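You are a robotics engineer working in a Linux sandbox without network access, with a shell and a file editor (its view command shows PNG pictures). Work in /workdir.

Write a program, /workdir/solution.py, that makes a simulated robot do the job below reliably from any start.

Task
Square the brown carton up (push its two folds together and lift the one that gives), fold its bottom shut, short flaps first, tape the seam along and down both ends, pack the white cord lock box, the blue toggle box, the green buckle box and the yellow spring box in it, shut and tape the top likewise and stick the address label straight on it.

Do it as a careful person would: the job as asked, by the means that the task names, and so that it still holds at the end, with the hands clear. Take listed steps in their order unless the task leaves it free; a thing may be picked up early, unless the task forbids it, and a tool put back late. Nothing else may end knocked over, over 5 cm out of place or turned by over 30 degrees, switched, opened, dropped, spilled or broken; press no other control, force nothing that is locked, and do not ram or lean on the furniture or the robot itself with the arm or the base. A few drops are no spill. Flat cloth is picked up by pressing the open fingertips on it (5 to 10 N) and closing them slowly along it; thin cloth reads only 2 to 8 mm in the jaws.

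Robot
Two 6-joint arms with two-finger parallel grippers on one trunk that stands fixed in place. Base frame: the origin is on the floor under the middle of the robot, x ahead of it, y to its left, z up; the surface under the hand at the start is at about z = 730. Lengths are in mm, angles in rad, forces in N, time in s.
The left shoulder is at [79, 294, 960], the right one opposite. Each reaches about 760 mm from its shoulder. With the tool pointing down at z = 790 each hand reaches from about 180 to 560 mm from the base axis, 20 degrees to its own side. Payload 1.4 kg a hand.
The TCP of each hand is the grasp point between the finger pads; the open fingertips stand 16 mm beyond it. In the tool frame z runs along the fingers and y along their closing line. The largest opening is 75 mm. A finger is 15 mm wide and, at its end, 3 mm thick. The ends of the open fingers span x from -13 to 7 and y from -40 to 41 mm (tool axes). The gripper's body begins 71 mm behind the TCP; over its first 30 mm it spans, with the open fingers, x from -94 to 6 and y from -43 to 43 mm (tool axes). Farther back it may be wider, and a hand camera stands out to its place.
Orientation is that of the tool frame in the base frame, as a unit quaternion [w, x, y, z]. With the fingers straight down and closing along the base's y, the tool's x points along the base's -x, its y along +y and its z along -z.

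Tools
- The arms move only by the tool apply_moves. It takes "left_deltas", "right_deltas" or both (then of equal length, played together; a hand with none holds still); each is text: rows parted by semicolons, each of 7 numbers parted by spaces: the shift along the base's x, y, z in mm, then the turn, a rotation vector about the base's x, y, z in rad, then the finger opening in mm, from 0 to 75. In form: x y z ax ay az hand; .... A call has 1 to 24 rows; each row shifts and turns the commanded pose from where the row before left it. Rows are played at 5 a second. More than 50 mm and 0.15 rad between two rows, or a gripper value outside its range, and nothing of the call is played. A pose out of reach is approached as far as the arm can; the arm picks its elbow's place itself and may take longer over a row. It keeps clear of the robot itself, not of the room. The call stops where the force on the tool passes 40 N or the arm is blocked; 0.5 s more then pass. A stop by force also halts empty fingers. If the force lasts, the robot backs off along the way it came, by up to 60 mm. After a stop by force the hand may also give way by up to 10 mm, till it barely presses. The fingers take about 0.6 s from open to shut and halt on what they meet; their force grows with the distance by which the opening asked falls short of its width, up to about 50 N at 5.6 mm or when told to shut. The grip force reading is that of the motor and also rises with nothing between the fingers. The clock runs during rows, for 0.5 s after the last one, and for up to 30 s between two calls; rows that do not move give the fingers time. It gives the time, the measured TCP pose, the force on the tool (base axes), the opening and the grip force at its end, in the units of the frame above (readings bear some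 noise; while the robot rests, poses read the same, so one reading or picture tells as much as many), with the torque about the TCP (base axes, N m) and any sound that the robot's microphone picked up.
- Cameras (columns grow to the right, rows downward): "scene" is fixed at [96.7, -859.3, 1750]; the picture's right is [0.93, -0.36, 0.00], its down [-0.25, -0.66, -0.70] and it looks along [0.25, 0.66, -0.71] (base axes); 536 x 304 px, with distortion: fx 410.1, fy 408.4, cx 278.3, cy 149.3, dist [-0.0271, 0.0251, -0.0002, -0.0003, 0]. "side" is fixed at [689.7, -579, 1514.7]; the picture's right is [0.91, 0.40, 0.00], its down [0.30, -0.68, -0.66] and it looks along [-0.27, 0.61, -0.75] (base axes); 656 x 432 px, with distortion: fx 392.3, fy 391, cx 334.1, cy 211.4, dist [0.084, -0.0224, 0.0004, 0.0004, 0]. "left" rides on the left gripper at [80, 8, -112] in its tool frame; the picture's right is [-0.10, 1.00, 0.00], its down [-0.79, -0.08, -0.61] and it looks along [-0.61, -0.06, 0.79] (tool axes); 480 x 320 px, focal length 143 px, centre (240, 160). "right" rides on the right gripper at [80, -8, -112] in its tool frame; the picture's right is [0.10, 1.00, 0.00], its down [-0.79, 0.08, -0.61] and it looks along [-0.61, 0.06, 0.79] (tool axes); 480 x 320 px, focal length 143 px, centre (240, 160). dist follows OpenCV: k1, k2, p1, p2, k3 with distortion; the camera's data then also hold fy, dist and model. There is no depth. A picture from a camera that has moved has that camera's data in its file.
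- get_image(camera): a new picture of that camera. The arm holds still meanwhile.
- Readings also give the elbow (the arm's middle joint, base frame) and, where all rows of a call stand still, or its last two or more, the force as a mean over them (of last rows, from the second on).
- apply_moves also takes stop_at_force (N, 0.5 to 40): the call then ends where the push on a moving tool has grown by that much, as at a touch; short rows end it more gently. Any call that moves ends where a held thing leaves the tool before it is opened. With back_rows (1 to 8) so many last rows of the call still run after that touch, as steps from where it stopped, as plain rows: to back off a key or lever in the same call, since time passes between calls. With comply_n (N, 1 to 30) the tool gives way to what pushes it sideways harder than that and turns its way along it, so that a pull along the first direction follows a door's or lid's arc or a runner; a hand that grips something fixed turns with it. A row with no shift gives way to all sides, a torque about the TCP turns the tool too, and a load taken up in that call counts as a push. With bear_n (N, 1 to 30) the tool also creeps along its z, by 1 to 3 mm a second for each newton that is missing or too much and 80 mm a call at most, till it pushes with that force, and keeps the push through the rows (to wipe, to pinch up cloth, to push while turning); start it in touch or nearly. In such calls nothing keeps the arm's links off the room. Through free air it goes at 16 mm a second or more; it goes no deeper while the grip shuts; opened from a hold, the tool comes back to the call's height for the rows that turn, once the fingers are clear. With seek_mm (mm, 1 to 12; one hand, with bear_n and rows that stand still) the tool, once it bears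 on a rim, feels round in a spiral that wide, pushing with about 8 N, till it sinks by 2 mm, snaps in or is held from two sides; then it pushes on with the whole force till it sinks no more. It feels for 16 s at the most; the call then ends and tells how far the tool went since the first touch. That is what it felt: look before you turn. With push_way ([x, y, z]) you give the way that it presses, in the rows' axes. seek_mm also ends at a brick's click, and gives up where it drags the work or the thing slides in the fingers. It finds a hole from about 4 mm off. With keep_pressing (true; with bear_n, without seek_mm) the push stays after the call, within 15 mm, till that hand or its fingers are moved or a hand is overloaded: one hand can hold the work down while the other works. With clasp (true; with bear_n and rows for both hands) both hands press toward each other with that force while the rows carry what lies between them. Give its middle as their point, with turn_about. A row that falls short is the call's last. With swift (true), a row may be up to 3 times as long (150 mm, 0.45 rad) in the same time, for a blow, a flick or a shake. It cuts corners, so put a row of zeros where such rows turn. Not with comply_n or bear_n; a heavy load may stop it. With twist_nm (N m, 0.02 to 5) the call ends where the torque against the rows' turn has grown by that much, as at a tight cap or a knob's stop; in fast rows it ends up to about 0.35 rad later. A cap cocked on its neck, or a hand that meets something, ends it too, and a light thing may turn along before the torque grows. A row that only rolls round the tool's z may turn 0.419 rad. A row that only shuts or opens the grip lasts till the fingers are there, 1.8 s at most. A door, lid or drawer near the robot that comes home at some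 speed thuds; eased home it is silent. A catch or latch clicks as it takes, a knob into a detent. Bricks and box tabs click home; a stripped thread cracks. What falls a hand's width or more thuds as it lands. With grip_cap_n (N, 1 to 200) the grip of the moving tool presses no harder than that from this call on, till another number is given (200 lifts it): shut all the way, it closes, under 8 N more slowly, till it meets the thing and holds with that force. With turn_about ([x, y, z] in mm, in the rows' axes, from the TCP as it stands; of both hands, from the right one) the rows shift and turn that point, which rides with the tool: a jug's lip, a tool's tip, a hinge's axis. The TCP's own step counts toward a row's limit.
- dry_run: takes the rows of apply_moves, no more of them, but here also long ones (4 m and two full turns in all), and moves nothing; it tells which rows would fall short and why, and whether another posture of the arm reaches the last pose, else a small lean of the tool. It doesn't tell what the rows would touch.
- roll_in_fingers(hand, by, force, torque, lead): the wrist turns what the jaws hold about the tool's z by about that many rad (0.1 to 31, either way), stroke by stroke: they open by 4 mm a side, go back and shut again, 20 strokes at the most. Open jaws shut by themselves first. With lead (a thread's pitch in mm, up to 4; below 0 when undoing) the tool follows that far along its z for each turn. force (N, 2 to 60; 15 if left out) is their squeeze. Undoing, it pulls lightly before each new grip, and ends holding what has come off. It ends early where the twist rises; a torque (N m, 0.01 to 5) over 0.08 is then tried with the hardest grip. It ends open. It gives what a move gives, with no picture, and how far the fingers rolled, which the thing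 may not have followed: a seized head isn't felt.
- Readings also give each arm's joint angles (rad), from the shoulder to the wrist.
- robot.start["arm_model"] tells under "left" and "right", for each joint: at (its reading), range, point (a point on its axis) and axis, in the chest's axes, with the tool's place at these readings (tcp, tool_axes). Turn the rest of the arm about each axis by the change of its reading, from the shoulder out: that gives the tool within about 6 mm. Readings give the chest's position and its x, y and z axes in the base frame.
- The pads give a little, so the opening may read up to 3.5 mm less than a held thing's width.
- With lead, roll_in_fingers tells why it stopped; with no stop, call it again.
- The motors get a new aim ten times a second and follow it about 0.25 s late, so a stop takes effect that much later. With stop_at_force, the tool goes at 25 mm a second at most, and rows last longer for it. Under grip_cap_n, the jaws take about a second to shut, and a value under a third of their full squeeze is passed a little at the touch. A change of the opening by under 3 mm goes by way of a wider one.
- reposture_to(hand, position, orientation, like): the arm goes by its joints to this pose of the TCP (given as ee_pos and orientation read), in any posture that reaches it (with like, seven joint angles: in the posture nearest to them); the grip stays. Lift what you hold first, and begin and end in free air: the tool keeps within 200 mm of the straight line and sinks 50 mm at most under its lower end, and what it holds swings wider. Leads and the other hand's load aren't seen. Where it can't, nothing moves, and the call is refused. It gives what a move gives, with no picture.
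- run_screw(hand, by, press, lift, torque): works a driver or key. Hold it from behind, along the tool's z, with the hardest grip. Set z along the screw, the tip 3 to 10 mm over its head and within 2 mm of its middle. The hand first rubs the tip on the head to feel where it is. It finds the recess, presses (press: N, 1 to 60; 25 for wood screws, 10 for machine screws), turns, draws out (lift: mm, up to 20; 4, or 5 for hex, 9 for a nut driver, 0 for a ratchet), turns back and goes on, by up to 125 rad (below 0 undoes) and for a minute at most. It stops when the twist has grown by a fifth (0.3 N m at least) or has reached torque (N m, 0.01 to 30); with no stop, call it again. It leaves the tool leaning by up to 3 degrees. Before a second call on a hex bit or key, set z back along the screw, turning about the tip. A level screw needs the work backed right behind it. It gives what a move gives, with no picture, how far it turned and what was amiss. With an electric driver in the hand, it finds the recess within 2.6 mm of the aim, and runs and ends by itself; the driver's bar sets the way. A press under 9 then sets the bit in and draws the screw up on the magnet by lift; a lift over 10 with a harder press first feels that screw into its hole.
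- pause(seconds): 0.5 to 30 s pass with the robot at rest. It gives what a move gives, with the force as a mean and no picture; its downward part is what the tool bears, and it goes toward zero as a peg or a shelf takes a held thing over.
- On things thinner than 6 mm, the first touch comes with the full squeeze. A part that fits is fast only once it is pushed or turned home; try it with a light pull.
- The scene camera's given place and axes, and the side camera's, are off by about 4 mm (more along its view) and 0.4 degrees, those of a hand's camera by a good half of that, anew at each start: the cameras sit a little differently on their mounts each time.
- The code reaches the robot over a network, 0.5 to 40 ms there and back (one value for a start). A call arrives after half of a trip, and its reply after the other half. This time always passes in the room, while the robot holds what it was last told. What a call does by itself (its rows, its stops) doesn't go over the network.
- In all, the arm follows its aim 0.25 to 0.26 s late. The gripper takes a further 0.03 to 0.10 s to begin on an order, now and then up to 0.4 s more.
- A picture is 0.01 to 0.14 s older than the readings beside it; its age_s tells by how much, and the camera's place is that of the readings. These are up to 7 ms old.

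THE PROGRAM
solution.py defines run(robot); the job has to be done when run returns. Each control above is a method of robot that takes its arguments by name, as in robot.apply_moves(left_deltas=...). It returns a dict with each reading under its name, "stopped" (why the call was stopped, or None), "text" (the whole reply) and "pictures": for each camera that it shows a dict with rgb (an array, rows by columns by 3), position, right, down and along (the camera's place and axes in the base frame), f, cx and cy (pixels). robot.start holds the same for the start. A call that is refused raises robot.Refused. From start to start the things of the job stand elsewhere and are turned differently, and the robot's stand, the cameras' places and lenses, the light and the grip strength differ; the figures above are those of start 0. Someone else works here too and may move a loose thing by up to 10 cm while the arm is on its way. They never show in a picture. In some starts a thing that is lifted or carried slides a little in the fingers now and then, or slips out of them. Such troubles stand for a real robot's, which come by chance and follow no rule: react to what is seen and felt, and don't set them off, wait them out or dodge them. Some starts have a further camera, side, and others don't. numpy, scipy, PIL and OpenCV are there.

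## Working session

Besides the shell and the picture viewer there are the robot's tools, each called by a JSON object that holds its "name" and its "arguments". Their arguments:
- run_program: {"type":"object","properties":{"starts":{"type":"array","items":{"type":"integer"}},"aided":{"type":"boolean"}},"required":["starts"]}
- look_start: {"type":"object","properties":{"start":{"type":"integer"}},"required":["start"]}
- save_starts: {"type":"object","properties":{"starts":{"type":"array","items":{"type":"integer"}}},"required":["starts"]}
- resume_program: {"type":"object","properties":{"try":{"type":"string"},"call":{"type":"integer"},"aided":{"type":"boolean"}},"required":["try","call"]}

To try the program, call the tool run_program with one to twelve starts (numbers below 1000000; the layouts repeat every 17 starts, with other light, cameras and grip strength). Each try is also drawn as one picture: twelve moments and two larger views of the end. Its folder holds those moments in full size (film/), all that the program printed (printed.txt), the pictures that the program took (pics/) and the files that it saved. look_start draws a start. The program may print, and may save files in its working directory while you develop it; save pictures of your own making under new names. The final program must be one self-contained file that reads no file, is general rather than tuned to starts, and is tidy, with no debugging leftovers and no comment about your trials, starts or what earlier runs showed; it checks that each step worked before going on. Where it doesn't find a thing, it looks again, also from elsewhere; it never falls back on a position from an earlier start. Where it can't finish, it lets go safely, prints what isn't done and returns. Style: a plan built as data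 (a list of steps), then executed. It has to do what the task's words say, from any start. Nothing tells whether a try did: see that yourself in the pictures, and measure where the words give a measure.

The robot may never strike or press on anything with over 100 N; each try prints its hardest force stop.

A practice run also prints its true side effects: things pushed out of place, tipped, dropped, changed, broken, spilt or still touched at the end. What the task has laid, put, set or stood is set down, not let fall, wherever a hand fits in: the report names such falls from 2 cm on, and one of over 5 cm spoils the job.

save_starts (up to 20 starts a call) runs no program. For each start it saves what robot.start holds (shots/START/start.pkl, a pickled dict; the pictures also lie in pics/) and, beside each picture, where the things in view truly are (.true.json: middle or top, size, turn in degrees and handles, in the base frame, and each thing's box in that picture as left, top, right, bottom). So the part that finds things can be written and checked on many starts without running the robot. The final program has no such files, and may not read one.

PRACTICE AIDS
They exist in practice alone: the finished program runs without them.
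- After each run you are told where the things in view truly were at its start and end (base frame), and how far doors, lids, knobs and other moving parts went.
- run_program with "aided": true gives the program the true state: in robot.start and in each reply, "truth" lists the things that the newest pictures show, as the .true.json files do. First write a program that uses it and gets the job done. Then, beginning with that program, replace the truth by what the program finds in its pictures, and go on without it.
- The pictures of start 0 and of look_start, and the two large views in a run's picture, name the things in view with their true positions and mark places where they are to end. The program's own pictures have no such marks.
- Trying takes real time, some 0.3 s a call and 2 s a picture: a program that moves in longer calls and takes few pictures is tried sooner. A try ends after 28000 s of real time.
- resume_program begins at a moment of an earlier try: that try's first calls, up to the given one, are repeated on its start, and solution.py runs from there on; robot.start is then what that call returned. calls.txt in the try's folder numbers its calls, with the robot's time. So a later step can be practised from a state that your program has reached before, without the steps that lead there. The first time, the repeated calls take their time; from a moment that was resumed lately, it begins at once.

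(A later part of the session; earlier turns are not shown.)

```bash
cd /workdir && cat src/a_base.py src/b_arm.py src/c_things.py
```

```text
"""Erect, tape, pack, close and label a carton with two arms.

The job is the list PLAN at the end of this file. Every step looks at what it is
about to touch, picks hand poses that the arms can reach without hitting anything,
moves, and looks again to see that it worked.

Lengths are in mm, forces in N. Poses are 4 x 4 matrices in the base frame. Angles
are in degrees, except joint angles and rotation vectors, which are in radians.
"""
import collections
import copy
import functools
import itertools

import cv2
import numpy as np
from numpy.linalg import inv, norm
from scipy import sparse
from scipy.sparse import csgraph
from scipy.spatial.transform import Rotation

X, Y, Z = np.eye(3)
HANDS = ("left", "right")
OTHER = {"left": "right", "right": "left"}
SIGN = {"left": -1, "right": 1}


class Trouble(Exception):
    """Something did not go as it should."""


class NoWay(Trouble):
    """An arm cannot get to a pose."""


# ---------------------------------------------------------------------------
# Geometry
# ---------------------------------------------------------------------------

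def vec(*values):
    return np.array(values, float)


def unit(v):
    return v / np.maximum(norm(v, axis=-1, keepdims=True), 1e-12)


def sin(angle):
    return np.sin(np.radians(angle))


def cos(angle):
    return np.cos(np.radians(angle))


def wrap(angle, period=360):
    return (angle + period / 2) % period - period / 2


def heading(angle):
    return vec(cos(angle), sin(angle), 0)


def azimuth(v):
    return np.degrees(np.arctan2(v[..., 1], v[..., 0]))


def shift(x=0, y=0, z=0):
    """Translation; the arguments may be arrays."""
    offset = np.stack(np.broadcast_arrays(x, y, z), -1)
    pose = np.zeros(offset.shape[:-1] + (4, 4)) + np.eye(4)
    pose[..., :3, 3] = offset
    return pose


def turn(axis, angle):
    """Rotation about "x", "y" or "z"; the angle may be an array."""
    i, j = {"x": (1, 2), "y": (2, 0), "z": (0, 1)}[axis]
    pose = np.zeros(np.shape(angle) + (4, 4)) + np.eye(4)
    pose[..., i, i] = pose[..., j, j] = cos(angle)
    pose[..., j, i] = sin(angle)
    pose[..., i, j] = -pose[..., j, i]
    return pose


def spot(x, y, z, yaw):
    return shift(x, y, z) @ turn("z", yaw)


def twist(six):
    """Pose made of a shift and a rotation vector."""
    pose = shift(*six[:3])
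    pose[:3, :3] = Rotation.from_rotvec(six[3:6]).as_matrix()
    return pose


def rotation_vector(matrix):
    return Rotation.from_matrix(matrix[..., :3, :3]).as_rotvec()


def origin(pose):
    return pose[..., :3, 3]


def yaw_of(pose):
    return azimuth(pose[..., :3, 0])


def carry(pose, points):
    """Points (..., n, 3) given in a frame, expressed outside it."""
    return points @ np.swapaxes(pose[..., :3, :3], -1, -2) + pose[..., None, :3, 3]


def point_of(pose, x=0, y=0, z=0):
    return pose[..., :3, :3] @ vec(x, y, z) + origin(pose)


def moved(pose, offset):
    return shift(*np.moveaxis(np.asarray(offset, float), -1, 0)) @ pose


def blend(a, b, share):
    """The pose that lies this share of the way from a to b."""
    step = inv(a) @ b
    return a @ twist(share * np.r_[origin(step), rotation_vector(step)])


def apart(a, b):
    """Distance and angle between two poses."""
    step = inv(a) @ b
    return norm(origin(step)), np.degrees(norm(rotation_vector(step)))


def pointing(direction, lean, roll=0):
    """Tool orientation: fingers down, then swung by lean toward an azimuth."""
    return turn("z", direction) @ turn("y", 180 - np.asarray(lean)) @ turn("z", roll)


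def combinations(*values):
    """All combinations of the given values, as one flat array for each."""
    return [grid.ravel().astype(float) for grid in np.meshgrid(*values, indexing="ij")]


def block(low, high, pose=np.eye(4)):
    """A cuboid between two corners, as (pose of its middle, half sizes)."""
    low, high = vec(*low), vec(*high)
    return pose @ shift(*(low + high) / 2), abs(high - low) / 2


def block_distance(points, blocks):
    """Signed distance from each point to the nearest of the cuboids."""
    flat = points.reshape(-1, 3).T.astype(np.float32)
    nearest = np.full(flat.shape[1], 1e3, np.float32)
    for pose, half in blocks:
        back = inv(pose).astype(np.float32)
        beyond = abs(back[:3, :3] @ flat + back[:3, 3:]) - half[:, None].astype(np.float32)
        outside = np.sqrt((np.maximum(beyond, 0) ** 2).sum(0))
        nearest = np.minimum(nearest, outside + np.minimum(beyond.max(0), 0))
    return nearest.reshape(points.shape[:-1])


def ball_distance(a, b):
    """Least gap between two sets of balls, each given as (..., n, [x, y, z, radius])."""
    p, q = a[..., :3], b[..., :3]
    squared = (p * p).sum(-1)[..., None] + (q * q).sum(-1)[..., None, :] \
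        - 2 * p @ np.swapaxes(q, -1, -2)
    return (np.sqrt(abs(squared)) - a[..., 3:] - b[..., None, :, 3]).min((-1, -2))


def carry_balls(pose, balls):
    centres = carry(pose, balls[..., :3])
    return np.concatenate([centres, np.zeros_like(centres[..., :1]) + balls[..., 3:]], -1)


# ---------------------------------------------------------------------------
# The arms: kinematics, softness and bulk
# ---------------------------------------------------------------------------

ARM_BASE = {"left": shift(60, 300, 960), "right": shift(60, -300, 960)}
LINKS = np.array([[0, 0, 0], [20, 0, 0], [0, 0, 264], [-60, 0, 245], [0, 0, 74], [0, 0, 0]], float)
JOINT_AXES = "zyyyxz"
WRIST_TO_TCP = vec(44, 0, 166.4)
JOINT_LOW = vec(-2.52, -1.48, 0.09, -1.48, 0.09, -2.0)
JOINT_HIGH = vec(2.96, 2.0, 2.99, 1.48, 3.05, 2.0)
STIFFNESS = vec(80, 80, 80, 10, 10, 10)                 # N m / rad, of the motors
FLEX = vec(0.6, 0.55, 0.65, 5.5, 9.9, 8.0) * 1e-3       # rad / N m, not in the readings
PLAY = vec(0, 0, 0, 1.5, 1.4, 1.3) * 1e-3               # rad, taken up under load
SWING_PLAY = 2.65e-3                                    # rad that the first joint trails
DRAG = vec(5, 10, 10, 8.5, 9, 8) * 1e-3                 # rad that friction holds back
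SLACK, SLACK_PER_NEWTON = 22, 4.8                       # mm that the tool may trail its command
TIP = 16                                                # fingertips beyond the TCP
TIP_CORNERS = np.array([[x, y, TIP] for x in (-11, 5) for y in (-3, 3)], float)
SHUT_FINGERS = np.array([[x, side * np.interp(z, (-42, -15, TIP), (20, 8, 3)), z]
                         for z in range(TIP, -41, -4) for side in (-1, 1)
                         for x in (6, np.interp(z, (-40, 0, TIP), (-58, -18, -12)))])
OPEN = 75

# The bulk of an arm as balls: x, y, z, radius.
LINK_BALLS = {
    1: [[0, 0, z, 42] for z in (0, 66, 132, 198, 264)],
    2: [[-35, 0, 15, 44]] + [[-60, 0, z, 37] for z in (50, 100, 150, 200)],
    3: [[0, 0, 0, 40], [0, 0, 38, 34], [0, 0, 74, 35], [-45, 0, 74, 35], [-72, 0, 74, 35]],
}
PALM_BALLS = ([[x, y, -80, 19] for x in (-76, -44, -10) for y in (-26, 26)]
              + [[-44, 0, -105, 32], [-44, 0, -135, 32], [-78, 0, -100, 18]]
              + [[x, 0, -124, 9] for x in (0, 20, 40, 60)] + [[86, 0, -122, 22]])
FINGER_BALLS = ([[x, 17, -62, 17] for x in (-80, -56, -32, -7)]
                + [[x, 9, -40, 13] for x in (-52, -28, -4)]
                + [[x, 5, -20, 9] for x in (-30, -15, 0)]
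                + [[x, 3, -3, 6] for x in (-15, 1)] + [[x, 1.5, 12, 4] for x in (-8, 2)])
BODY_BALLS = sum(map(len, LINK_BALLS.values())) + len(PALM_BALLS) + 2 * (len(FINGER_BALLS) - 4)

# Where the tool is to be, its opening, and the force that it is to exert at a point of its own.
Aim = collections.namedtuple("Aim", "pose gap force at", defaults=(0, np.zeros(3), vec(0, 0, TIP)))


def hand_balls(gap):
    """The balls of a hand in the tool frame; the fingertips come last."""
    fingers = [[x, side * (y + gap / 2), z, r] for x, y, z, r in FINGER_BALLS for side in (-1, 1)]
    return np.array(PALM_BALLS + fingers, float)


class Arm:
    def __init__(self, hand):
        self.hand = hand
        self.signs = np.where([1, 0, 0, 0, 1, 1], SIGN[hand], 1)
        self.base = ARM_BASE[hand]          # where the arm truly stands
        self.offset = np.zeros(6)           # true joint angles less their readings
        self.mount = None                   # the camera in the tool frame
        self.reading = None
        self.command = None                 # the pose that the robot was last told
        self.sure = False                   # whether that pose is known exactly
        self.lead = np.zeros(6)             # how far the command runs ahead, against friction
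        self.aim = Aim(None, OPEN)
        self.held = None                    # a Thing whose pose is in the tool frame

    def frames(self, q):
        """The frames of the six links and of the tool."""
        angles = np.degrees(q - vec(0, 0, 0, 0, np.pi / 2, 0)) * self.signs
        frames = [self.base]
        for k, axis in enumerate(JOINT_AXES):
            link = turn(axis, angles[..., k])
            link[..., :3, 3] = LINKS[k]
            frames.append(frames[-1] @ link)
        return frames[1:] + [frames[-1] @ shift(*WRIST_TO_TCP)]

    def tool(self, q):
        return self.frames(q)[-1]

    def told(self, q):
        """The pose that the robot, with its own model, takes these joint angles for."""
        q = np.clip(q, JOINT_LOW + 0.005, JOINT_HIGH - 0.005)
        return ARM_BASE[self.hand] @ inv(self.base) @ self.tool(q)

    def solve(self, pose):
        """Joint angles for tool poses, and how far (rad) they are from any limit."""
        pose = inv(self.base) @ pose
        wrist = point_of(pose, *-WRIST_TO_TCP)
        swing = azimuth(wrist)
        local = turn("z", -swing) @ pose
        pitch = (np.arctan2(local[..., 0, 2], local[..., 2, 2]) + 0.5) % (2 * np.pi) - 0.5
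        out = norm(wrist[..., :2], axis=-1) - LINKS[1, 0] - LINKS[4, 2] * np.sin(pitch)
        up = wrist[..., 2] - LINKS[4, 2] * np.cos(pitch)
        span, upper, fore = np.hypot(out, up), norm(LINKS[2]), norm(LINKS[3])
        bend = np.arccos(np.clip((span ** 2 - upper ** 2 - fore ** 2) / (2 * upper * fore), -1, 1))
        shoulder = np.arctan2(out, up) - np.arctan2(fore * np.sin(bend), upper + fore * np.cos(bend))
        elbow = bend - np.arctan2(LINKS[3, 0], LINKS[3, 2])
        q = self.signs * np.stack([np.radians(swing), shoulder, elbow, pitch - shoulder - elbow,
                                   -np.arcsin(np.clip(local[..., 1, 2], -1, 1)),
                                   np.arctan2(local[..., 1, 0], local[..., 1, 1])], -1)
        q[..., 4] += np.pi / 2
        spare = np.minimum(q - self.offset - JOINT_LOW, JOINT_HIGH - q + self.offset).min(-1)
        return q, np.minimum(spare, (upper + fore - span - 6) / 200)

    def torques(self, frames, point, force, joints=6):
        """Torques (N m) that a force at a point of the arm puts on its first joints."""
        axes = np.stack([frames[k][..., :3, "xyz".index(a)] for k, a in enumerate(JOINT_AXES)], -2)
        levers = point[..., None, :] - np.stack([origin(frame) for frame in frames[:6]], -2)
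        moments = np.cross(levers, force[..., None, :])
        return (axes * moments).sum(-1) * self.signs * (np.arange(6) < joints) / 1000

    def load(self, frames, aim):
        """Torques from the push and from what the hand holds."""
        torque = self.torques(frames, point_of(frames[6], *aim.at), -aim.force)
        if self.held:
            middle = point_of(frames[6] @ self.held.pose, *self.held.middle)
            torque = torque + self.torques(frames, middle, -self.held.weight * Z)
        return torque

    def give(self, frames, load=0):
        """How far the joints give beyond their readings, under weight and load."""
        torque = (load + self.torques(frames, point_of(frames[6], -40, 0, -100), -9 * Z)
                  + self.torques(frames, origin(frames[3]), -10 * Z, 3)
                  + self.torques(frames, origin(frames[2]), -12 * Z, 2))
        return FLEX * torque + PLAY * np.tanh(torque / 0.03)

    def angles(self):
        """The true joint angles."""
        q = self.reading + self.offset
        frames = self.frames(q)
        q[0] -= SWING_PLAY * np.clip(2 * self.lead[0] / DRAG[0], -1, 1)
        return q + self.give(frames, self.load(frames, self.aim))

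    def pose(self):
        return self.tool(self.angles())

    def hardest(self, poses, way, at=TIP * Z):
        """The hardest push in a direction at which the robot does not yet report a blocked arm."""
        q = self.solve(poses)[0]
        frames = self.frames(q)
        yielded = self.tool(q + self.torques(frames, point_of(frames[6], *at), way) / STIFFNESS)
        return SLACK / np.maximum(norm(origin(yielded - frames[6]), axis=-1) - SLACK_PER_NEWTON, 0.5)

    def settings(self, aim):
        """For an aim: what the joints will read, and what they must be told."""
        q = self.solve(aim.pose)[0]
        frames = self.frames(q)
        load = self.load(frames, aim)
        reading = q - self.offset - self.give(frames, load)
        return reading, reading - load / STIFFNESS

    def balls(self, q, gap, held=None):
        """The bulk of the arm, the hand and what it holds, in this order."""
        frames = self.frames(q)
        parts = [carry_balls(frames[k], np.array(balls, float)) for k, balls in LINK_BALLS.items()]
        parts.append(carry_balls(frames[6], hand_balls(gap)))
        if held:
            parts.append(carry_balls(frames[6] @ held.pose, held.balls))
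        return np.concatenate(parts, -2)


# ---------------------------------------------------------------------------
# The things of the job, as the program knows them
# ---------------------------------------------------------------------------

TABLE = 730
ROBOT_BODY = [block((-80, -425, 820), (182, 425, 893)), block((-68, -33, 893), (-2, 33, 1700)),
              block((-25, -75, 0), (125, 75, 820))]

CARD = 3.5
HALF_LENGTH, HALF_WIDTH = 110, 75           # inside the carton
LONG_HINGE, SHORT_HINGE = 45.5, 42          # creases, from the carton's middle
FLAP = 76
END, TOP = HALF_LENGTH + CARD, LONG_HINGE + CARD / 2
SHORT_SIDES, LONG_SIDES = (0, 2), (1, 3)    # side k of the carton faces 90 k degrees

BOX_HALF = vec(47.5, 25, 18)
BOXES = ("white cord lock box", "blue toggle box", "green buckle box", "yellow spring box")

ROLLER, ROLLER_RADIUS = vec(141, -51, 0), 12.5
ROLL, ROLL_RADIUS = vec(36, 8, 0), 55
LABEL_HALF = vec(57, 38, 0.3)


class Thing:
    """A rigid thing: cuboids for keeping clear of it, balls for carrying it."""

    def __init__(self, pose, shape, balls=(), weight=0, middle=(0, 0, 0)):
        self.pose, self.shape = pose, shape
        self.balls, self.weight, self.middle = np.array(balls, float), weight, vec(*middle)

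    def blocks(self):
        return [(self.pose @ pose, half) for pose, half in self.shape]

    def points(self, spacing=30):
        """Points spread through the thing."""
        grids = [combinations(*(np.linspace(-h, h, int(2 * h / spacing) + 2) for h in half))
                 for _, half in self.blocks()]
        return np.vstack([carry(pose, np.transpose(grid)) for (pose, _), grid in zip(self.blocks(), grids)])

    def at(self, pose, **changes):
        """A copy that stands elsewhere."""
        twin = copy.copy(self)
        vars(twin).update(changes, pose=pose)
        return twin


class Carton(Thing):
    """x runs along the seam and z along the creases between the walls.

    skew is 0 when it is square and -90 when it lies flat. flaps[0] are the four
    flaps at the +z end and flaps[1] the others, each 0 when straight and 90 when shut.
    """

    def __init__(self, pose, skew):
        super().__init__(pose, [], weight=1)
        self.skew, self.flaps = skew, np.zeros((2, 4))

    def wall(self, side):
        """Frame in the middle of a wall, x pointing outward."""
        facing, lean = self.pose @ turn("z", 180 * (side // 2)), turn("z", -self.skew)
        if side in SHORT_SIDES:
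            return facing @ shift(HALF_LENGTH) @ lean @ shift(CARD / 2)
        return facing @ shift(*point_of(lean, y=HALF_WIDTH)) @ turn("z", 90) @ shift(CARD / 2)

    def flap(self, side, angle, end=0):
        """Frame in the middle of a flap's crease: z along the flap, x out of its outer face."""
        height = SHORT_HINGE if side in SHORT_SIDES else LONG_HINGE
        return self.wall(side) @ turn("x", 180 * end) @ shift(z=height) @ turn("y", -angle)

    def blocks(self):
        plates = []
        for side in range(4):
            short = side in SHORT_SIDES
            wide, high = (HALF_WIDTH, SHORT_HINGE) if short else (HALF_LENGTH, LONG_HINGE)
            plates.append((self.wall(side), vec(CARD / 2, wide, high)))
            for end in np.flatnonzero(~np.isnan(self.flaps[:, side])):
                plates.append((self.flap(side, self.flaps[end, side], end) @ shift(z=FLAP / 2),
                               vec(CARD / 2, wide - (3.5 if short else 2), FLAP / 2)))
        return plates

    def folded(self, changes):
        """A copy with some of the upper flaps at other angles, or left out (nan)."""
        flaps = self.flaps.copy()
        for side, angle in changes.items():
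            flaps[0, side] = angle
        return self.at(self.pose, flaps=flaps)

    def folding(self, side):
        """The carton with all the space that a flap sweeps as it is shut."""
        blocks = [b for angle in (0, 30, 60, 90) for b in self.at(np.eye(4)).folded({side: angle}).blocks()]
        return Thing(self.pose, list({pose.tobytes(): (pose, half) for pose, half in blocks}.values()))

    def shut(self):
        return self.folded(dict.fromkeys(range(4), 90))

    def opened(self, angle):
        """A copy, lying on wall 3 as this one does, with the short walls raised to an angle."""
        twin = self.at(self.pose, skew=angle - 90)
        return twin.at(self.wall(3) @ inv(twin.wall(3)) @ twin.pose)

    def upright(self):
        """The same carton, described so that z does not point down."""
        if self.pose[2, 2] > -0.5:
            return self
        return self.at(self.pose @ turn("x", 180), skew=-self.skew, flaps=self.flaps[::-1, [0, 3, 2, 1]])


def make_box(pose):
    balls = [[x, y, 0, 19] for x in (-32, -11, 11, 32) for y in (-9, 9)]
    return Thing(pose @ turn("z", 180 * (pose[0, 0] < 0)), [block(-BOX_HALF, BOX_HALF)], balls, 1)


def make_gun(pose):
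    """x runs from the handle to the head, z is up when it lies on the table."""
    shape = [block((-155, -29, -17), (-20, -5, 17)), block((-20, -48, -29), (92, 64, 29)),
             block((80, -65, -29), (155, -15, 29))]
    balls = ([[x, -17, 0, 19] for x in (-140, -115, -90, -65, -40)]
             + [[*(ROLL + 28 * heading(a)), 33] for a in range(0, 360, 60)]
             + [[x, y, z, 16] for x, y in ((100, -35), (122, -36), (140, -50)) for z in (-14, 14)])
    return Thing(pose, shape, balls, 4.5, (22, 0, 0))


def make_label(pose):
    balls = [[x, y, 0, 8] for x in (-50, -25, 0, 25, 50) for y in (-32, 0, 32)]
    return Thing(pose, [block(-LABEL_HALF, LABEL_HALF)], balls)


def make_feeder(label_pose):
    return Thing(label_pose, [block((-32, -55, -75), (84, 55, -1))])


def make_stand(pose):
    """The instruction card; the frame is on the table under the middle of its lower edge."""
    return Thing(pose, [block((0, -212, 0), (195, 212, 6)),
                        block((-4, -212, 0), (20, 212, 312), turn("y", 30))])


def make_table(pose, depth, width):
    """The frame is in the middle of the near edge. Nothing may reach beyond the far edges."""
    half = width / 2
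    table = Thing(pose, [block((0, -half, -40), (depth, half, 0))])
    room = Thing(pose, [block((-600, half + 20, -700), (depth, half + 300, 900)),
                        block((depth, -half, -700), (depth + 300, half, 900)),
                        block((200, -half - 400, -700), (depth, -half - 30, 320))])
    return table, room
```

```bash
cd /workdir && cat src/d_motion.py
```

```text
# ---------------------------------------------------------------------------
# Moving the arms
# ---------------------------------------------------------------------------

FAST, STEADY, SLOW = 38, 16, 8              # mm a row
ROOM = 22                                   # clearance on the way
LEVERS = vec(400, 400, 350, 260, 220, 160)  # mm a radian, to weigh the joints


class Mover:
    """The robot together with what it knows of the things around it."""

    def __init__(self, robot):
        self.robot, self.things = robot, {}
        self.arms = {hand: Arm(hand) for hand in HANDS}
        self.ignored = ()                   # things that planning takes as cleared away
        self.random = np.random.default_rng(0)
        self.note(robot.start)
        for hand in HANDS:
            self.restart(hand)

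    def note(self, reply):
        self.reply = {key: value for key, value in reply.items() if key != "pictures"}
        for hand, arm in self.arms.items():
            arm.reading = np.delete(np.array(reply[hand + "_joint angles"], float), 2)

    def opening(self, hand):
        return float(self.reply[hand + "_finger_gap"])

    def read_pose(self, hand):
        pose = shift(*self.reply[hand + "_ee_pos"])
        pose[:3, :3] = Rotation.from_quat(np.roll(self.reply[hand + "_orientation"], -1)).as_matrix()
        return pose

    def restart(self, hand):
        """Go on from where the arm has come to rest."""
        arm = self.arms[hand]
        arm.command, arm.sure, arm.lead = self.read_pose(hand), False, np.zeros(6)
        arm.aim = Aim(None, arm.aim.gap)
        arm.aim = Aim(arm.pose(), arm.aim.gap)

    def anchor(self, hand):
        """Make the robot's commanded pose equal to the one kept here."""
        arm = self.arms[hand]
        quaternion = np.roll(Rotation.from_matrix(arm.command[:3, :3]).as_quat(), 1)
        try:
            self.note(self.robot.reposture_to(hand=hand, position=origin(arm.command).tolist(),
                                              orientation=quaternion.tolist(),
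                                              like=list(self.reply[hand + "_joint angles"])))
            arm.sure = not self.reply["stopped"]
        except self.robot.Refused:
            arm.sure = False

    def wait(self, seconds):
        self.note(self.robot.pause(seconds=seconds))

    def send(self, commands):
        """Play lists of (commanded pose, opening), one list for each hand that moves."""
        rows = {hand: [] for hand in commands}
        for step in zip(*commands.values()):
            changes = {}
            for hand, (pose, gap) in zip(commands, step):
                before, self.arms[hand].command = self.arms[hand].command, pose
                changes[hand] = np.r_[origin(pose) - origin(before),
                                      rotation_vector(pose @ inv(before)), gap]
            parts = int(max(max(norm(c[:3]) / 49, norm(c[3:6]) / 0.148) for c in changes.values())) + 1
            for hand, c in changes.items():
                rows[hand] += [" ".join(f"{v:.6f}" for v in (*c[:6] / parts, c[6]))] * parts
        for first in range(0, max(map(len, rows.values())), 24):
            self.note(self.robot.apply_moves(
                **{hand + "_deltas": "; ".join(rows[hand][first:first + 24]) for hand in rows}))
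            if self.reply["stopped"] or "out of reach" in self.reply["text"]:
                for hand in rows:
                    self.restart(hand)
                raise Trouble(f"the arm stopped ({self.reply['stopped'] or 'out of reach'})")

    def move(self, paths, speed=STEADY, dwell=0):
        """Move the hands in step along straight lines through their lists of aims."""
        commands = {hand: [] for hand in paths}
        for k in range(max(map(len, paths.values()))):
            goals = {hand: self.bearable(hand, aims[min(k, len(aims) - 1)]) for hand, aims in paths.items()}
            rows = max(self.rows_needed(hand, goal, speed) for hand, goal in goals.items())
            for hand, goal in goals.items():
                arm = self.arms[hand]
                start, before = arm.aim, arm.settings(arm.aim)[0]
                at = goal.at if goal.force.any() else start.at
                for share in np.arange(1, rows + 1) / rows:
                    force = start.force + share * (goal.force - start.force)
                    reading, told = arm.settings(Aim(blend(start.pose, goal.pose, share), 0, force, at))
                    arm.lead = np.clip(arm.lead + 2 * (reading - before), -DRAG, DRAG)
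                    before = reading
                    commands[hand].append((arm.told(told + arm.lead), goal.gap))
                arm.aim = goal
        self.send({hand: rows + rows[-1:] * dwell for hand, rows in commands.items()})

    def bearable(self, hand, aim):
        way = unit(aim.force)
        return aim._replace(force=way * min(norm(aim.force), self.arms[hand].hardest(aim.pose, way, aim.at)))

    def rows_needed(self, hand, goal, speed):
        start = self.arms[hand].aim
        distance, angle = apart(start.pose, goal.pose)
        return int(max(distance / speed, angle / (2 + speed / 7), norm(goal.force - start.force) / 2.5)) + 1

    def lag(self, hand):
        """From the working point of a hand to where it is meant to be."""
        arm = self.arms[hand]
        return point_of(arm.aim.pose, *arm.aim.at) - point_of(arm.pose(), *arm.aim.at)

    def settle(self, hand, tolerance=1.0):
        """Trim away what friction has left of the way to the aim. Only in free air."""
        arm = self.arms[hand]
        wanted, told = arm.settings(arm.aim)
        for _ in range(3):
            if norm(self.lag(hand)) < tolerance:
                return
            miss = wanted - arm.reading
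            back = (miss * arm.lead < 0) & (abs(miss) * LEVERS > tolerance / 2)
            arm.lead = np.where(back, 0.7 * DRAG * np.sign(miss), arm.lead + miss)
            self.send({hand: [(arm.told(told + arm.lead), arm.aim.gap)] * 2})

    def grip(self, hand, gap):
        self.move({hand: [self.arms[hand].aim._replace(gap=gap)]}, dwell=4)

    def nudge(self, offsets, speed=STEADY):
        """Shift the hands, leaving off any push."""
        self.move({hand: [Aim(moved(self.arms[hand].aim.pose, offset), self.arms[hand].aim.gap)]
                   for hand, offset in offsets.items()}, speed)

    # -- Keeping clear -------------------------------------------------------

    def obstacles(self, skip=()):
        return ROBOT_BODY + [b for name, thing in self.things.items()
                             if name not in skip + self.ignored for b in thing.blocks()]

    def standing_balls(self, hand):
        arm = self.arms[hand]
        return arm.balls(arm.angles(), self.opening(hand), arm.held)

    def route(self, hand, start, goal, gap):
        """Joint angles from start to goal that keep clear of everything (a lazy road map)."""
        arm, blocks, other = self.arms[hand], self.obstacles(), self.standing_balls(OTHER[hand])

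        def room(q):
            balls = arm.balls(q, gap, arm.held)
            to_other = norm(balls[..., None, :3] - other[:, :3], axis=-1) - other[:, 3]
            return balls[..., :3], np.minimum(block_distance(balls[..., :3], blocks),
                                              to_other.min(-1)) - balls[..., 3]

        ends = [room(start), room(goal)]

        def free(q):
            centres, clearance = room(q)
            need = ROOM
            for end_centres, end_clearance in ends:
                need = np.minimum(need, end_clearance - 2 + 0.12 * norm(centres - end_centres, axis=-1))
            return (clearance >= need).all(-1) & (abs(arm.solve(arm.tool(q))[0] - q) < 0.01).all(-1)

        def line(a, b):
            return np.linspace(a, b, int(norm((b - a) * LEVERS) / 15) + 2)

        if free(line(start, goal)).all():
            return [start, goal]
        for count in (120, 400):
            nodes = self.stepping_stones(hand, start, goal, count)
            nodes = np.vstack([start, goal, nodes[free(nodes)]])
            cost = norm((nodes[:, None] - nodes) * LEVERS, axis=-1)
            cost = cost * (1 + cost / 1000) + 30
            proven = set()
            for _ in range(2 * count):
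                before = csgraph.dijkstra(cost, indices=1, return_predecessors=True)[1]
                if before[0] < 0:
                    break
                path = [0]
                while path[-1] != 1:
                    path.append(before[path[-1]])
                for a, b in zip(path, path[1:]):
                    if (a, b) in proven or free(line(nodes[a], nodes[b])).all():
                        proven.add((a, b))
                    else:
                        cost[a, b] = cost[b, a] = 0
                if proven.issuperset(zip(path, path[1:])):
                    return list(nodes[path])
        raise NoWay(f"no free way for the {hand} arm")

    def stepping_stones(self, hand, start, goal, count):
        """Postures near the two ends and above the way between them."""
        arm = self.arms[hand]
        share = np.clip(self.random.uniform(-0.5, 1.5, (count, 1)), 0, 1)
        size = self.random.uniform(0.1, 1, (count, 1))
        q = start + share * (goal - start) + 0.35 * size ** 2 * self.random.normal(size=(count, 6))
        poses = arm.tool(q) @ shift(z=-self.random.uniform(0, 80, count) * size[:, 0])
        offsets = size * (self.random.normal(size=(count, 3)) * 90 * size + 200 * Z)
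        q, spare = arm.solve(moved(poses, offsets))
        return np.clip(q, JOINT_LOW + 0.1, JOINT_HIGH - 0.1)[(spare > -0.6) & (q[:, 2] > 0.7)]

    def travel(self, hand, pose, gap=None):
        """Bring a hand to a pose in free air, round whatever is in the way."""
        arm = self.arms[hand]
        gap = arm.aim.gap if gap is None else gap
        goal, spare = arm.solve(pose)
        if spare < 0:
            raise NoWay(f"the {hand} arm does not reach")
        narrow = min(gap, arm.aim.gap)
        corners = self.route(hand, arm.solve(arm.aim.pose)[0], goal, self.opening(hand) if arm.held else narrow)
        stride = 22 if arm.held else 34
        path = [corners[0]] * 2 * (narrow < arm.aim.gap)
        for a, b in zip(corners, corners[1:]):
            path += list(np.linspace(a, b, int(norm((b - a) * LEVERS) / stride) + 2)[1:])
        self.move({hand: [Aim(p, narrow) for p in arm.tool(np.array(path))] + [Aim(pose, gap)]}, 50,
                  dwell=2 * (narrow < gap))
        if not arm.sure:
            self.anchor(hand)

    def merit(self, hand, poses, gap, near=(), skip=(), held=None, beside=None, margin=0):
        """How well tool poses (candidates, moments) can be taken up, in mm of room to spare.

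        near: for each moment, the things that the fingertips work on; the rest of the hand
        only has to miss those, by the margin. beside: balls of the other arm. Above 0 a candidate will do.
        """
        arm = self.arms[hand]
        q, spare = arm.solve(poses)
        score = np.minimum(120 * (spare.min(-1) - 0.04), 30)
        fit = (score > 0) & (abs(np.diff(q, axis=1)) < 2).all((1, 2))
        score[~fit] -= 100
        if not fit.any():
            return score
        balls = arm.balls(q[fit], gap, held)[..., 1:, :]
        room = (block_distance(balls[..., :3], self.obstacles(skip)) - balls[..., 3]).min((1, 2)) - 4
        if beside is not None:
            room = np.minimum(room, ball_distance(balls, beside).min(-1) - 2)
        body = balls[..., :BODY_BALLS - 1, :]
        for k, things in enumerate(near):
            blocks = [b for thing in things for b in thing.blocks()]
            gaps = block_distance(body[:, k, :, :3], blocks) - body[:, k, :, 3]
            room = np.minimum(room, np.interp(gaps.min(-1) - margin, (-12, -2, 6), (-80, 19, 30)))
        score[fit] = np.minimum(score[fit], room)
        return score
```

```bash
cd /workdir && cat src/f_holds.py
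```

```text
# ---------------------------------------------------------------------------
# Choosing hand poses. Nothing moves here, so work places can be tried out in thought.
# ---------------------------------------------------------------------------

Choice = collections.namedtuple("Choice", "merit poses hand gap")

AT_TIP = shift(3, 0, -TIP)                  # puts the middle of the fingertips at a frame's origin
OWN_END = {"left": 0, "right": 2}           # the short side of the carton that a hand works at
SHORT_FOLD = (-20, 0, 30, 60, 95, 125, 145, 160)
ON_STACK = 95                               # a short flap lies on the boxes
LONG_FOLD = (-14, 0, 15, 30, 45, 60, 75, 90)
NEAR, FAR = LONG_SIDES
AMPLE = 18                                  # merit that needs no bettering
LAG = 0.25
OVERHANG = 5                                # of a corner beyond the table's edge
GUN_GRIP = shift(-54, -17, -4) @ pointing(0, 0)
HALF_TURN = turn("z", 180)
TAPING_GRIP = GUN_GRIP @ HALF_TURN
HOVER = shift(z=-60)                        # from a grip back to where the hand waits
BOX_GAP, GUN_GAP, LABEL_GAP = 60, 60, 40    # openings beside these things

# Angle of the short walls and push between the folds, as the flat carton opens.
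OPENING = ((0, 7), (6, 10), (6, 16), (6, 22), (7, 28), (17, 20), (30, 11), (45, 7), (60, 5), (74, 4))
STOP_GAP = 7                                # the left fingers stand this far from their fold
OVERBEND = (100, 115, 128, 140)

# Along the seam and layer of each box. They are stacked under the right short flap, which
# can then be held down on them, and leave the left one room to be creased right in.
SLOTS = ((-50, 0), (15, 0), (-58, 1), (2, 1))
LABEL_ASIDE = 32                            # from the seam to the label's middle
LABEL_THIRD = 38

# The roller's way: along the seam, above the top, and how far the gun's head swings back.
REACH = END + ROLLER_RADIUS
STROKE = {"before": (-REACH - 25, -52, -3), "start": (-REACH, -52, -3), "rise": (-REACH, -10, 0),
          "on": (-HALF_LENGTH + 5, ROLLER_RADIUS, 0), "tacked": (-35, ROLLER_RADIUS, 5),
          "off": (HALF_LENGTH - 8, ROLLER_RADIUS, 36), "drop": (REACH, -10, 46),
          "finish": (REACH, -50, 48)}


def lowest_point(thing):
    return min(origin(pose)[2] - abs(pose[2, :3]) @ half for pose, half in thing.blocks())


def rested(thing, above=0):
    """The thing lowered or raised till it stands on the table."""
    return thing.at(moved(thing.pose, (TABLE + above - lowest_point(thing)) * Z))


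def touching(poses, normal):
    """Poses whose fingertips' middle is on a surface, moved so that they just touch it."""
    corners = (TIP_CORNERS - TIP_CORNERS.mean(0)) @ np.swapaxes(poses[..., :3, :3], -1, -2)
    return moved(poses, -(corners * normal[..., None, :]).sum(-1).min(-1)[..., None] * normal)


def first_touch(poses, plate, height):
    """The point of the shut fingers that lies deepest in a plate, which faces x and ends at some z."""
    points = carry(inv(plate) @ poses, SHUT_FINGERS)
    deepest = np.where(points[..., 2] < height, points[..., 0], np.inf).argmin(-1)
    return np.take_along_axis(points, deepest[..., None, None], -2)[..., 0, :]


def gun_on(carton, along, above, swing):
    """Pose of the gun with its roller at a place of the stroke."""
    return (carton.pose @ shift(along, 0, TOP + above) @ turn("y", 90 + swing) @ turn("x", -90)
            @ shift(*-ROLLER))


def tumble_between(carton, goal):
    """The quarter turn about its length, if any, that takes a carton to a goal."""
    return wrap(90 * round(azimuth(carton.pose[2, 1:3]) / 90 - azimuth(goal.pose[2, 1:3]) / 90))


def carton_way(carton, goal):
    """The carton at moments of its way to a goal."""
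    tumble = tumble_between(carton, goal)
    level = goal.pose @ turn("x", -tumble)
    way = [carton.at(blend(carton.pose, level, share) @ turn("x", share * tumble))
           for share in np.linspace(0, 1, 5)]
    return [carton] + [rested(moment, 16 if tumble else 5) for moment in way] + [rested(goal)]


def sliding_way(thing, goal):
    return [thing.at(blend(thing.pose, goal.pose, share)) for share in np.linspace(0, 1, 4)]


def bed_of(carton):
    """Frame on the table under the left fold of the lying carton, x along it."""
    return spot(*point_of(carton.wall(3), y=HALF_LENGTH)[:2], TABLE, yaw_of(carton.pose))


def right_fold(angle):
    """The fold that gives, in the frame of bed_of."""
    radius = 2 * HALF_WIDTH + 5 * sin(angle)
    return shift(-2 * HALF_LENGTH - CARD * sin(angle) - radius * cos(angle), 0, radius * sin(angle) + CARD)


def box_grips(offsets, leans, tilts):
    """Tool poses in a box's frame, across its width, and how awkward each is."""
    end, offset, lean, tilt = combinations((0, 180), offsets, leans, tilts)
    grips = (turn("z", end) @ shift(offset, 0, 3) @ turn("x", tilt) @ pointing(180, lean)
             @ shift(z=abs(lean) / 5) @ AT_TIP)
    return grips, abs(lean) / 6 + abs(tilt)


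def gun_grips():
    """Tool poses in the gun's frame, across its handle, and how awkward each is."""
    end, lean = combinations((0, 180), (-10, 0, 10, 20))
    return GUN_GRIP @ turn("y", -lean) @ turn("z", end), abs(lean) / 3


class Planner(Mover):
    def choose(self, hand, poses, gap, cost=0, **conditions):
        merit = self.merit(hand, poses, gap, **conditions)
        best = np.argmax(merit - cost - 50 * (merit <= 0))
        return Choice(merit[best], poses[best], hand, gap)

    def on_carton(self, hand, poses, gap, cost, states, **conditions):
        """The best of poses that touch the carton, which is in given states meanwhile."""
        return self.choose(hand, poses, gap, cost, near=[[state] for state in states],
                           skip=("carton",), **conditions)

    def pick_poses(self, hand, name, grips, gap, cost=0, places=None):
        """A hand over and at a thing, with the same grip at each of some places."""
        places = places or [self.things[name]]
        poses = [place.pose @ grips @ back for place in places for back in (HOVER, np.eye(4))]
        return self.choose(hand, np.stack(poses, 1), gap, cost, skip=(name, "table"),
                           near=[[self.things["table"]]] * len(poses), margin=6)

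    def drag_poses(self, hand, name, way, along, height):
        """A fingertip that bears on a thing all along its way over the table."""
        direction, lean = combinations(range(-90, 91, 15), (10, 25, 40, 50))
        tips = np.array([[*point_of(moment.pose, along)[:2], TABLE + height] for moment in way])
        tips = np.vstack([tips[0] + 40 * Z, tips, tips[-1] + 40 * Z])
        poses = touching(shift(*tips.T) @ pointing(direction, lean)[:, None] @ AT_TIP, Z)
        return self.choose(hand, poses, 0, lean / 5, skip=(name, "table"),
                           near=[[moment, self.things["table"]] for moment in way[:1] + way])

    def at_folds(self, hand, carton, angles, tools, gap, above=0):
        """The best forward lean for tool poses given in the frame of bed_of."""
        forward, carton = np.arange(0, 31, 10.0), carton.at(carton.pose @ shift(STOP_GAP))
        poses = np.stack([bed_of(carton) @ shift(*origin(place)) @ turn("x", -forward) @ tool
                          for place, tool in tools], 1)
        lowest = carry(poses, TIP_CORNERS)[..., 2].min(-1)
        poses = moved(poses, np.maximum(TABLE + above - lowest, 0)[..., None] * Z)
        return self.choose(hand, poses, gap, forward / 1.5, skip=("carton", "table"),
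                           near=[[carton.opened(max(angle, 2)), self.things["table"]] for angle in angles])

    def stop_poses(self, carton, angles):
        """The left fingers over and on the table beside the left fold, as the walls rise."""
        stations = [(45, angles[0])] + [(0, angle) for angle in angles]
        tools = [(shift(2.5, 0, z), pointing(0, -max(31, angle - 52), 90) @ AT_TIP) for z, angle in stations]
        return self.at_folds("left", carton, [angle for _, angle in stations], tools, 0)

    def lift_poses(self, carton):
        """The shut right fingers over, before and against the right fold, as it rises.

        They lean over the carton: it opens only if they bear on the upper edge of the fold.
        """
        angles = [angle for angle, _ in OPENING]
        tools = [(right_fold(angle), pointing(0, -10 - angle / 18, 90)
                  @ shift(0, -3, np.interp(angle, (0, 10, 60), (0, 5, 20))) @ AT_TIP) for angle in angles]
        before = [(moved(tools[0][0], (-22, 0, z)), tools[0][1]) for z in (45, 0)]
        return self.at_folds("right", carton, [0, 0] + angles, before + tools, 0, above=1)

    def hook_poses(self, carton, angles):
        """The open right fingers over, before and astride the right fold."""
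        def hook(depth):
            return pointing(0, 22, 90) @ shift(0, OPEN / 2, depth) @ AT_TIP

        tools = ([(moved(right_fold(angles[0]), (-30, 0, z)), hook(20)) for z in (45, 0)]
                 + [(right_fold(angle), hook(22)) for angle in angles]
                 + [(right_fold(angle), hook(28)) for angle in OVERBEND])
        return self.at_folds("right", carton, [angles[0]] * 2 + [*angles, *OVERBEND], tools, OPEN)

    def squaring_poses(self, carton):
        yield self.lift_poses(carton)
        yield self.stop_poses(carton, (0, OVERBEND[0]))
        yield self.hook_poses(carton, (22, 60))

    def packing_poses(self, carton, number, box=None):
        """The left hand over and at a box, if one is given, and on its way down into the carton."""
        along, layer = SLOTS[number]
        grips, cost = box_grips((14, 26), (0, 8, 16), (0,))
        k, tilt, pitch, across = combinations(range(len(grips)), (0, 6, 12), (10, 25), (0, 10))
        grips, cost = grips[k.astype(int)], cost[k.astype(int)] + tilt / 4 + across / 10
        height = -SHORT_HINGE + CARD / 2 + (2 * layer + 1) * BOX_HALF[2]
        drop = np.maximum(4 + BOX_HALF[1] * sin(tilt), 0 if layer else 11)
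        slot = carton.pose @ shift(along, across, height + drop) @ turn("z", 90)
        rise = LONG_HINGE + FLAP + 45 - height
        poses = [moved(slot, share * rise * Z) @ turn("x", tilt) @ turn("y", share ** 2 * pitch) @ grips
                 for share in (1, 0.7, 0.35, 0)]
        poses = [pose @ inv(grips) @ turn("z", 180 * (grips[:, 0, 0] < 0)) @ grips for pose in poses]
        near = [[carton]] * len(poses)
        if box:
            poses = [box.pose @ grips @ HOVER, box.pose @ grips] + poses
            near = [[self.things["table"], carton]] * 2 + near
        return self.choose("left", np.stack(poses, 1), BOX_GAP + 4, cost, near=near, margin=3,
                           skip=("carton", "table", *BOXES[:number + 1]))

    def label_poses(self, carton):
        """One hand at the feeder and on the carton with the label; the other pressing it on."""
        label, options = self.things["label"], []
        veer, lean, roll, facing, side = combinations((-30, -15, 0, 15, 30), (62, 68), (90, -90),
                                                      (0, 180), (1, -1))
        grips = shift(-LABEL_THIRD - 1) @ pointing(veer, lean, roll) @ AT_TIP
        goals = carton.pose @ shift(0, side * LABEL_ASIDE, TOP + 3) @ turn("z", facing)
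        poses = [label.pose @ shift(x, 0, z) @ grips for x, z in ((-50, 10), (0, 0), (-25, 55))] \
            + [goals @ shift(x, 0, z) @ grips for x, z in ((15, 75), (0, 0), (-55, 12))]
        for hand in HANDS:
            hold = self.choose(hand, np.stack(poses, 1), 12, abs(veer) / 2 + (68 - lean) / 2 - side - roll / 90,
                               near=[[self.things["feeder"]]] * 3 + [[carton]] * 3,
                               skip=("carton", "label", "feeder"))
            goal = inv(carton.pose) @ hold.poses[4] @ inv(hold.poses[1]) @ label.pose
            options.append((hold, self.press_poses(OTHER[hand], carton, [point_of(goal, 5)[:2]],
                                                   beside=self.sweep(hand, hold.poses[4], 12))))
        return max(options, key=lambda option: min(choice.merit for choice in option))

    def clasp_poses(self, hand, way):
        """Shut fingers against an end wall: before, all along the carton's way, and after.

        Of a tumble the hands leave the last part to the table, as the carton is set down.
        """
        phase, slant = combinations(range(0, 360, 10), (-54, -46, -38, -28, 28, 38, 46, 54))
        grip = (shift(CARD / 2 + 3 * sin(abs(slant))) @ turn("y", -90) @ turn("z", phase)
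                @ turn("x", slant) @ AT_TIP)
        lag = SIGN[hand] * LAG * tumble_between(way[0], way[-1]) * np.r_[0, np.linspace(0, 1, len(way) - 2), 1]
        walls = np.array([moment.wall(OWN_END[hand]) for moment in way]) @ turn("x", lag)
        walls = np.array([walls[0] @ shift(22), *walls, walls[-1] @ shift(22)])
        return self.on_carton(hand, walls @ grip[:, None], 0, abs(abs(slant) - 38) / 4,
                              way[:1] + way + way[-1:])

    def straddle_poses(self, carton, **conditions):
        """Open left fingers above and on the two long flaps, ahead of the gun."""
        lean, swing, roll, along = combinations(range(10, 61, 10), (-25, -12, 0, 12, 25), (0, 180), (45, 70))
        poses = touching(carton.pose @ shift(along, 0, TOP) @ pointing(180 + swing, lean, roll) @ AT_TIP, Z)
        return self.on_carton("left", np.stack([moved(poses, 70 * Z), poses], 1), OPEN,
                              abs(swing) / 3 + abs(lean - 35) / 10,
                              [carton.shut()] * 2, **conditions)

    def stroke_poses(self, carton, gun):
        """The right hand's poses along the stroke, for a gun held as given."""
        poses = np.array([gun_on(carton, *place) for place in STROKE.values()]) @ inv(gun.pose)
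        shut = carton.shut()
        return self.on_carton("right", poses[None], 22, 0, [shut] * len(poses), held=gun)

    def sweep(self, hand, poses, gap, held=None):
        """All the balls of an arm at some poses."""
        arm = self.arms[hand]
        return arm.balls(arm.solve(poses)[0], gap, held).reshape(-1, 4)

    def taping_poses(self, carton, gun):
        """The stroke, the hold on both flaps at its start and the hold on the carton at its end."""
        stroke = self.stroke_poses(carton, gun)
        yield stroke
        yield self.straddle_poses(carton, beside=self.sweep("right", stroke.poses[[1, 4]], 22, gun))
        yield self.press_poses("left", carton.shut(),
                               [(along, -56) for along in (0, -50, 50, -85)],
                               beside=self.sweep("right", stroke.poses[[-3, -1]], 22, gun))

    def push_poses(self, hand, carton, side):
        """Fingers that push a long flap shut from outside.

        Best they lean over its edge: then they bear down from the start and do not tip the carton.
        """
        direction, lean, roll = combinations(range(0, 360, 20), (15, 25, 35, 45, 55), range(0, 360, 30))
        flaps = np.array([carton.flap(side, angle) @ shift(CARD / 2) for angle in LONG_FOLD])
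        tips = touching(shift(*point_of(flaps, z=54).T) @ pointing(direction, lean, roll)[:, None] @ AT_TIP,
                        flaps[:, :3, 0])
        touch = first_touch(tips, flaps, FLAP)
        poses = moved(tips, -touch[..., :1] * flaps[:, :3, 0] - touch[:, 1:2, 1:2] / 2 * flaps[0, :3, 1])
        cost = self.awkwardness(hand, carton, direction) + abs(touch[:, 1, 0] + 12) / 2
        return self.on_carton(hand, poses, 0, cost,
                              [carton.folded({side: max(angle, 0)}) for angle in LONG_FOLD])

    def backing_poses(self, hand, carton, side, **conditions):
        """A fingertip before and against a long wall, just under its crease."""
        direction, lean, roll = combinations(range(0, 360, 20), (15, 25, 35, 45, 55), range(0, 360, 30))
        wall = carton.wall(side) @ shift(CARD / 2, 0, LONG_HINGE - 14)
        tips = shift(*origin(wall)) @ pointing(direction, lean, roll) @ AT_TIP
        offsets = vec(20, 0)[:, None] * X - first_touch(tips, wall, 14)[:, None] * vec(1, 1, 0)
        poses = moved(tips[:, None], offsets @ wall[:3, :3].T)
        return self.on_carton(hand, poses, 0, self.awkwardness(hand, carton, direction),
                              [carton.folding(4 - side)] * 2, **conditions)

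    def awkwardness(self, hand, carton, direction):
        """A cost for a hand that does not come from its own end of the carton."""
        return abs(wrap(direction + 180 - yaw_of(carton.wall(OWN_END[hand])))) / 15

    def short_flap_poses(self, hand, carton, most=180):
        """A fingertip that folds a short flap in, with the palm between the long flaps."""
        side, angles = OWN_END[hand], np.minimum(SHORT_FOLD, most)
        first, aside, roll = combinations((25, 35, 45), (-12, -6, 0, 6, 12), (90, -90))
        poses = []
        for angle in angles:
            lean = first * np.interp(angle, (0, 95, 150), (1, 0.55, 0.04))
            tool = carton.wall(side) @ turn("x", aside) @ pointing(180, lean, roll)
            across = carton.wall(side)[:3, 1]
            centring = np.clip(-(tool[:, :3, :3] @ vec(-40, 0, -85)) @ across, -42, 42)
            tool[:, :3, 3] = point_of(carton.flap(side, angle), 4, 0, 55) + centring[:, None] * across
            poses.append(tool @ AT_TIP)
        states = [carton.folded({side: max(angle, 0) if angle < 130 else np.nan}) for angle in angles]
        return self.on_carton(hand, np.stack(poses, 1), 0, abs(aside) / 3 + (45 - first) / 5, states)

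    def press_poses(self, hand, carton, places, height=TOP, **conditions):
        """A fingertip above and on the top, at one of some places (along, across)."""
        direction, lean, roll, k = combinations(range(0, 360, 30), (10, 25, 40), range(0, 360, 45),
                                                range(len(places)))
        along, across = np.array(places, float)[k.astype(int)].T
        poses = touching(carton.pose @ shift(along, across, height) @ pointing(direction, lean, roll) @ AT_TIP, Z)
        cost = k + np.maximum(20 - self.arms[hand].hardest(poses, -Z), 0)
        return self.on_carton(hand, np.stack([moved(poses, 50 * Z), poses], 1), 0, cost,
                              [carton] * 2, **conditions)

    def long_flap_poses(self, carton, side, packed=False):
        """The hand that pushes a long flap shut, its poses, and those of the other hand.

        The other hand backs the opposite wall or, on the boxes, holds the short flap down.
        """
        options = []
        for hand in ("left",) if packed else ("right", "left")[::int(sin(90 * side))]:
            push = self.push_poses(hand, carton, side)
            beside = self.sweep(hand, push.poses[[1, -1]], 0)
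            if packed:
                hold = self.press_poses("right", carton.folded({2: ON_STACK}).folding(side),
                                        [(-62, -26 * sin(90 * side))], SHORT_HINGE - 3, beside=beside)
            else:
                hold = self.backing_poses(OTHER[hand], carton, 4 - side, beside=beside)
            options.append((hand, push, hold))
            if min(push.merit, hold.merit) > AMPLE:
                break
        return max(options, key=lambda option: min(option[1].merit, option[2].merit))

    def folding_poses(self, carton, packed):
        """All that shutting the upper flaps takes."""
        yield self.short_flap_poses("left", carton)
        yield self.short_flap_poses("right", carton, ON_STACK if packed else 180)
        yield from self.long_flap_poses(carton.folded({0: 90, 2: 90}), FAR, packed)[1:]
        yield from self.long_flap_poses(carton.folded({0: 90, 2: 90, FAR: 53}), NEAR)[1:]

    def footing(self, thing, skip, room=0):
        """What a thing on the table has to spare (mm) from the edge and, beyond some room, from the others."""
        points = thing.points()
        (table, half), = self.things["table"].blocks()
        feet = carry(inv(table), points[points[:, 2] < points[:, 2].min() + 8])
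        inside = (half[:2] - abs(feet[:, :2])).min()
        return min(inside + OVERHANG, block_distance(points, self.obstacles(skip + ("table",))).min() - 8 - room)

    def best_place(self, places, needs, least=0):
        """The first of some places where all needs are amply met, or else the best."""
        best, most = None, least
        for count, place in enumerate(itertools.islice(places, 60 if least else 500)):
            merit = np.inf
            for choice in needs(place):
                merit = min(merit, choice.merit)
                if merit <= most:
                    break
            if merit > most:
                best, most = place, merit
            if best and most > AMPLE * (1 - count / 70):
                break
        return best

    def free_places(self, name, thing, ideal, yaws, spread=(180, 270), room=0):
        """A thing at free places of the table, those near an ideal (x, y, yaw) first."""
        level = inv(spot(*origin(thing.pose)[:2], 0, yaw_of(thing.pose))) @ rested(thing).pose
        x, y, yaw = combinations(range(-spread[0], spread[0] + 1, 30), range(-spread[1], spread[1] + 1, 45), yaws)
        for k in np.argsort(norm(np.c_[x, 0.6 * y, 3 * (yaw - ideal[2])], axis=1)):
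            place = thing.at(spot(ideal[0] + x[k], ideal[1] + y[k], 0, yaw[k]) @ level)
            if self.footing(place, (name,), room) > 0:
                yield place
```

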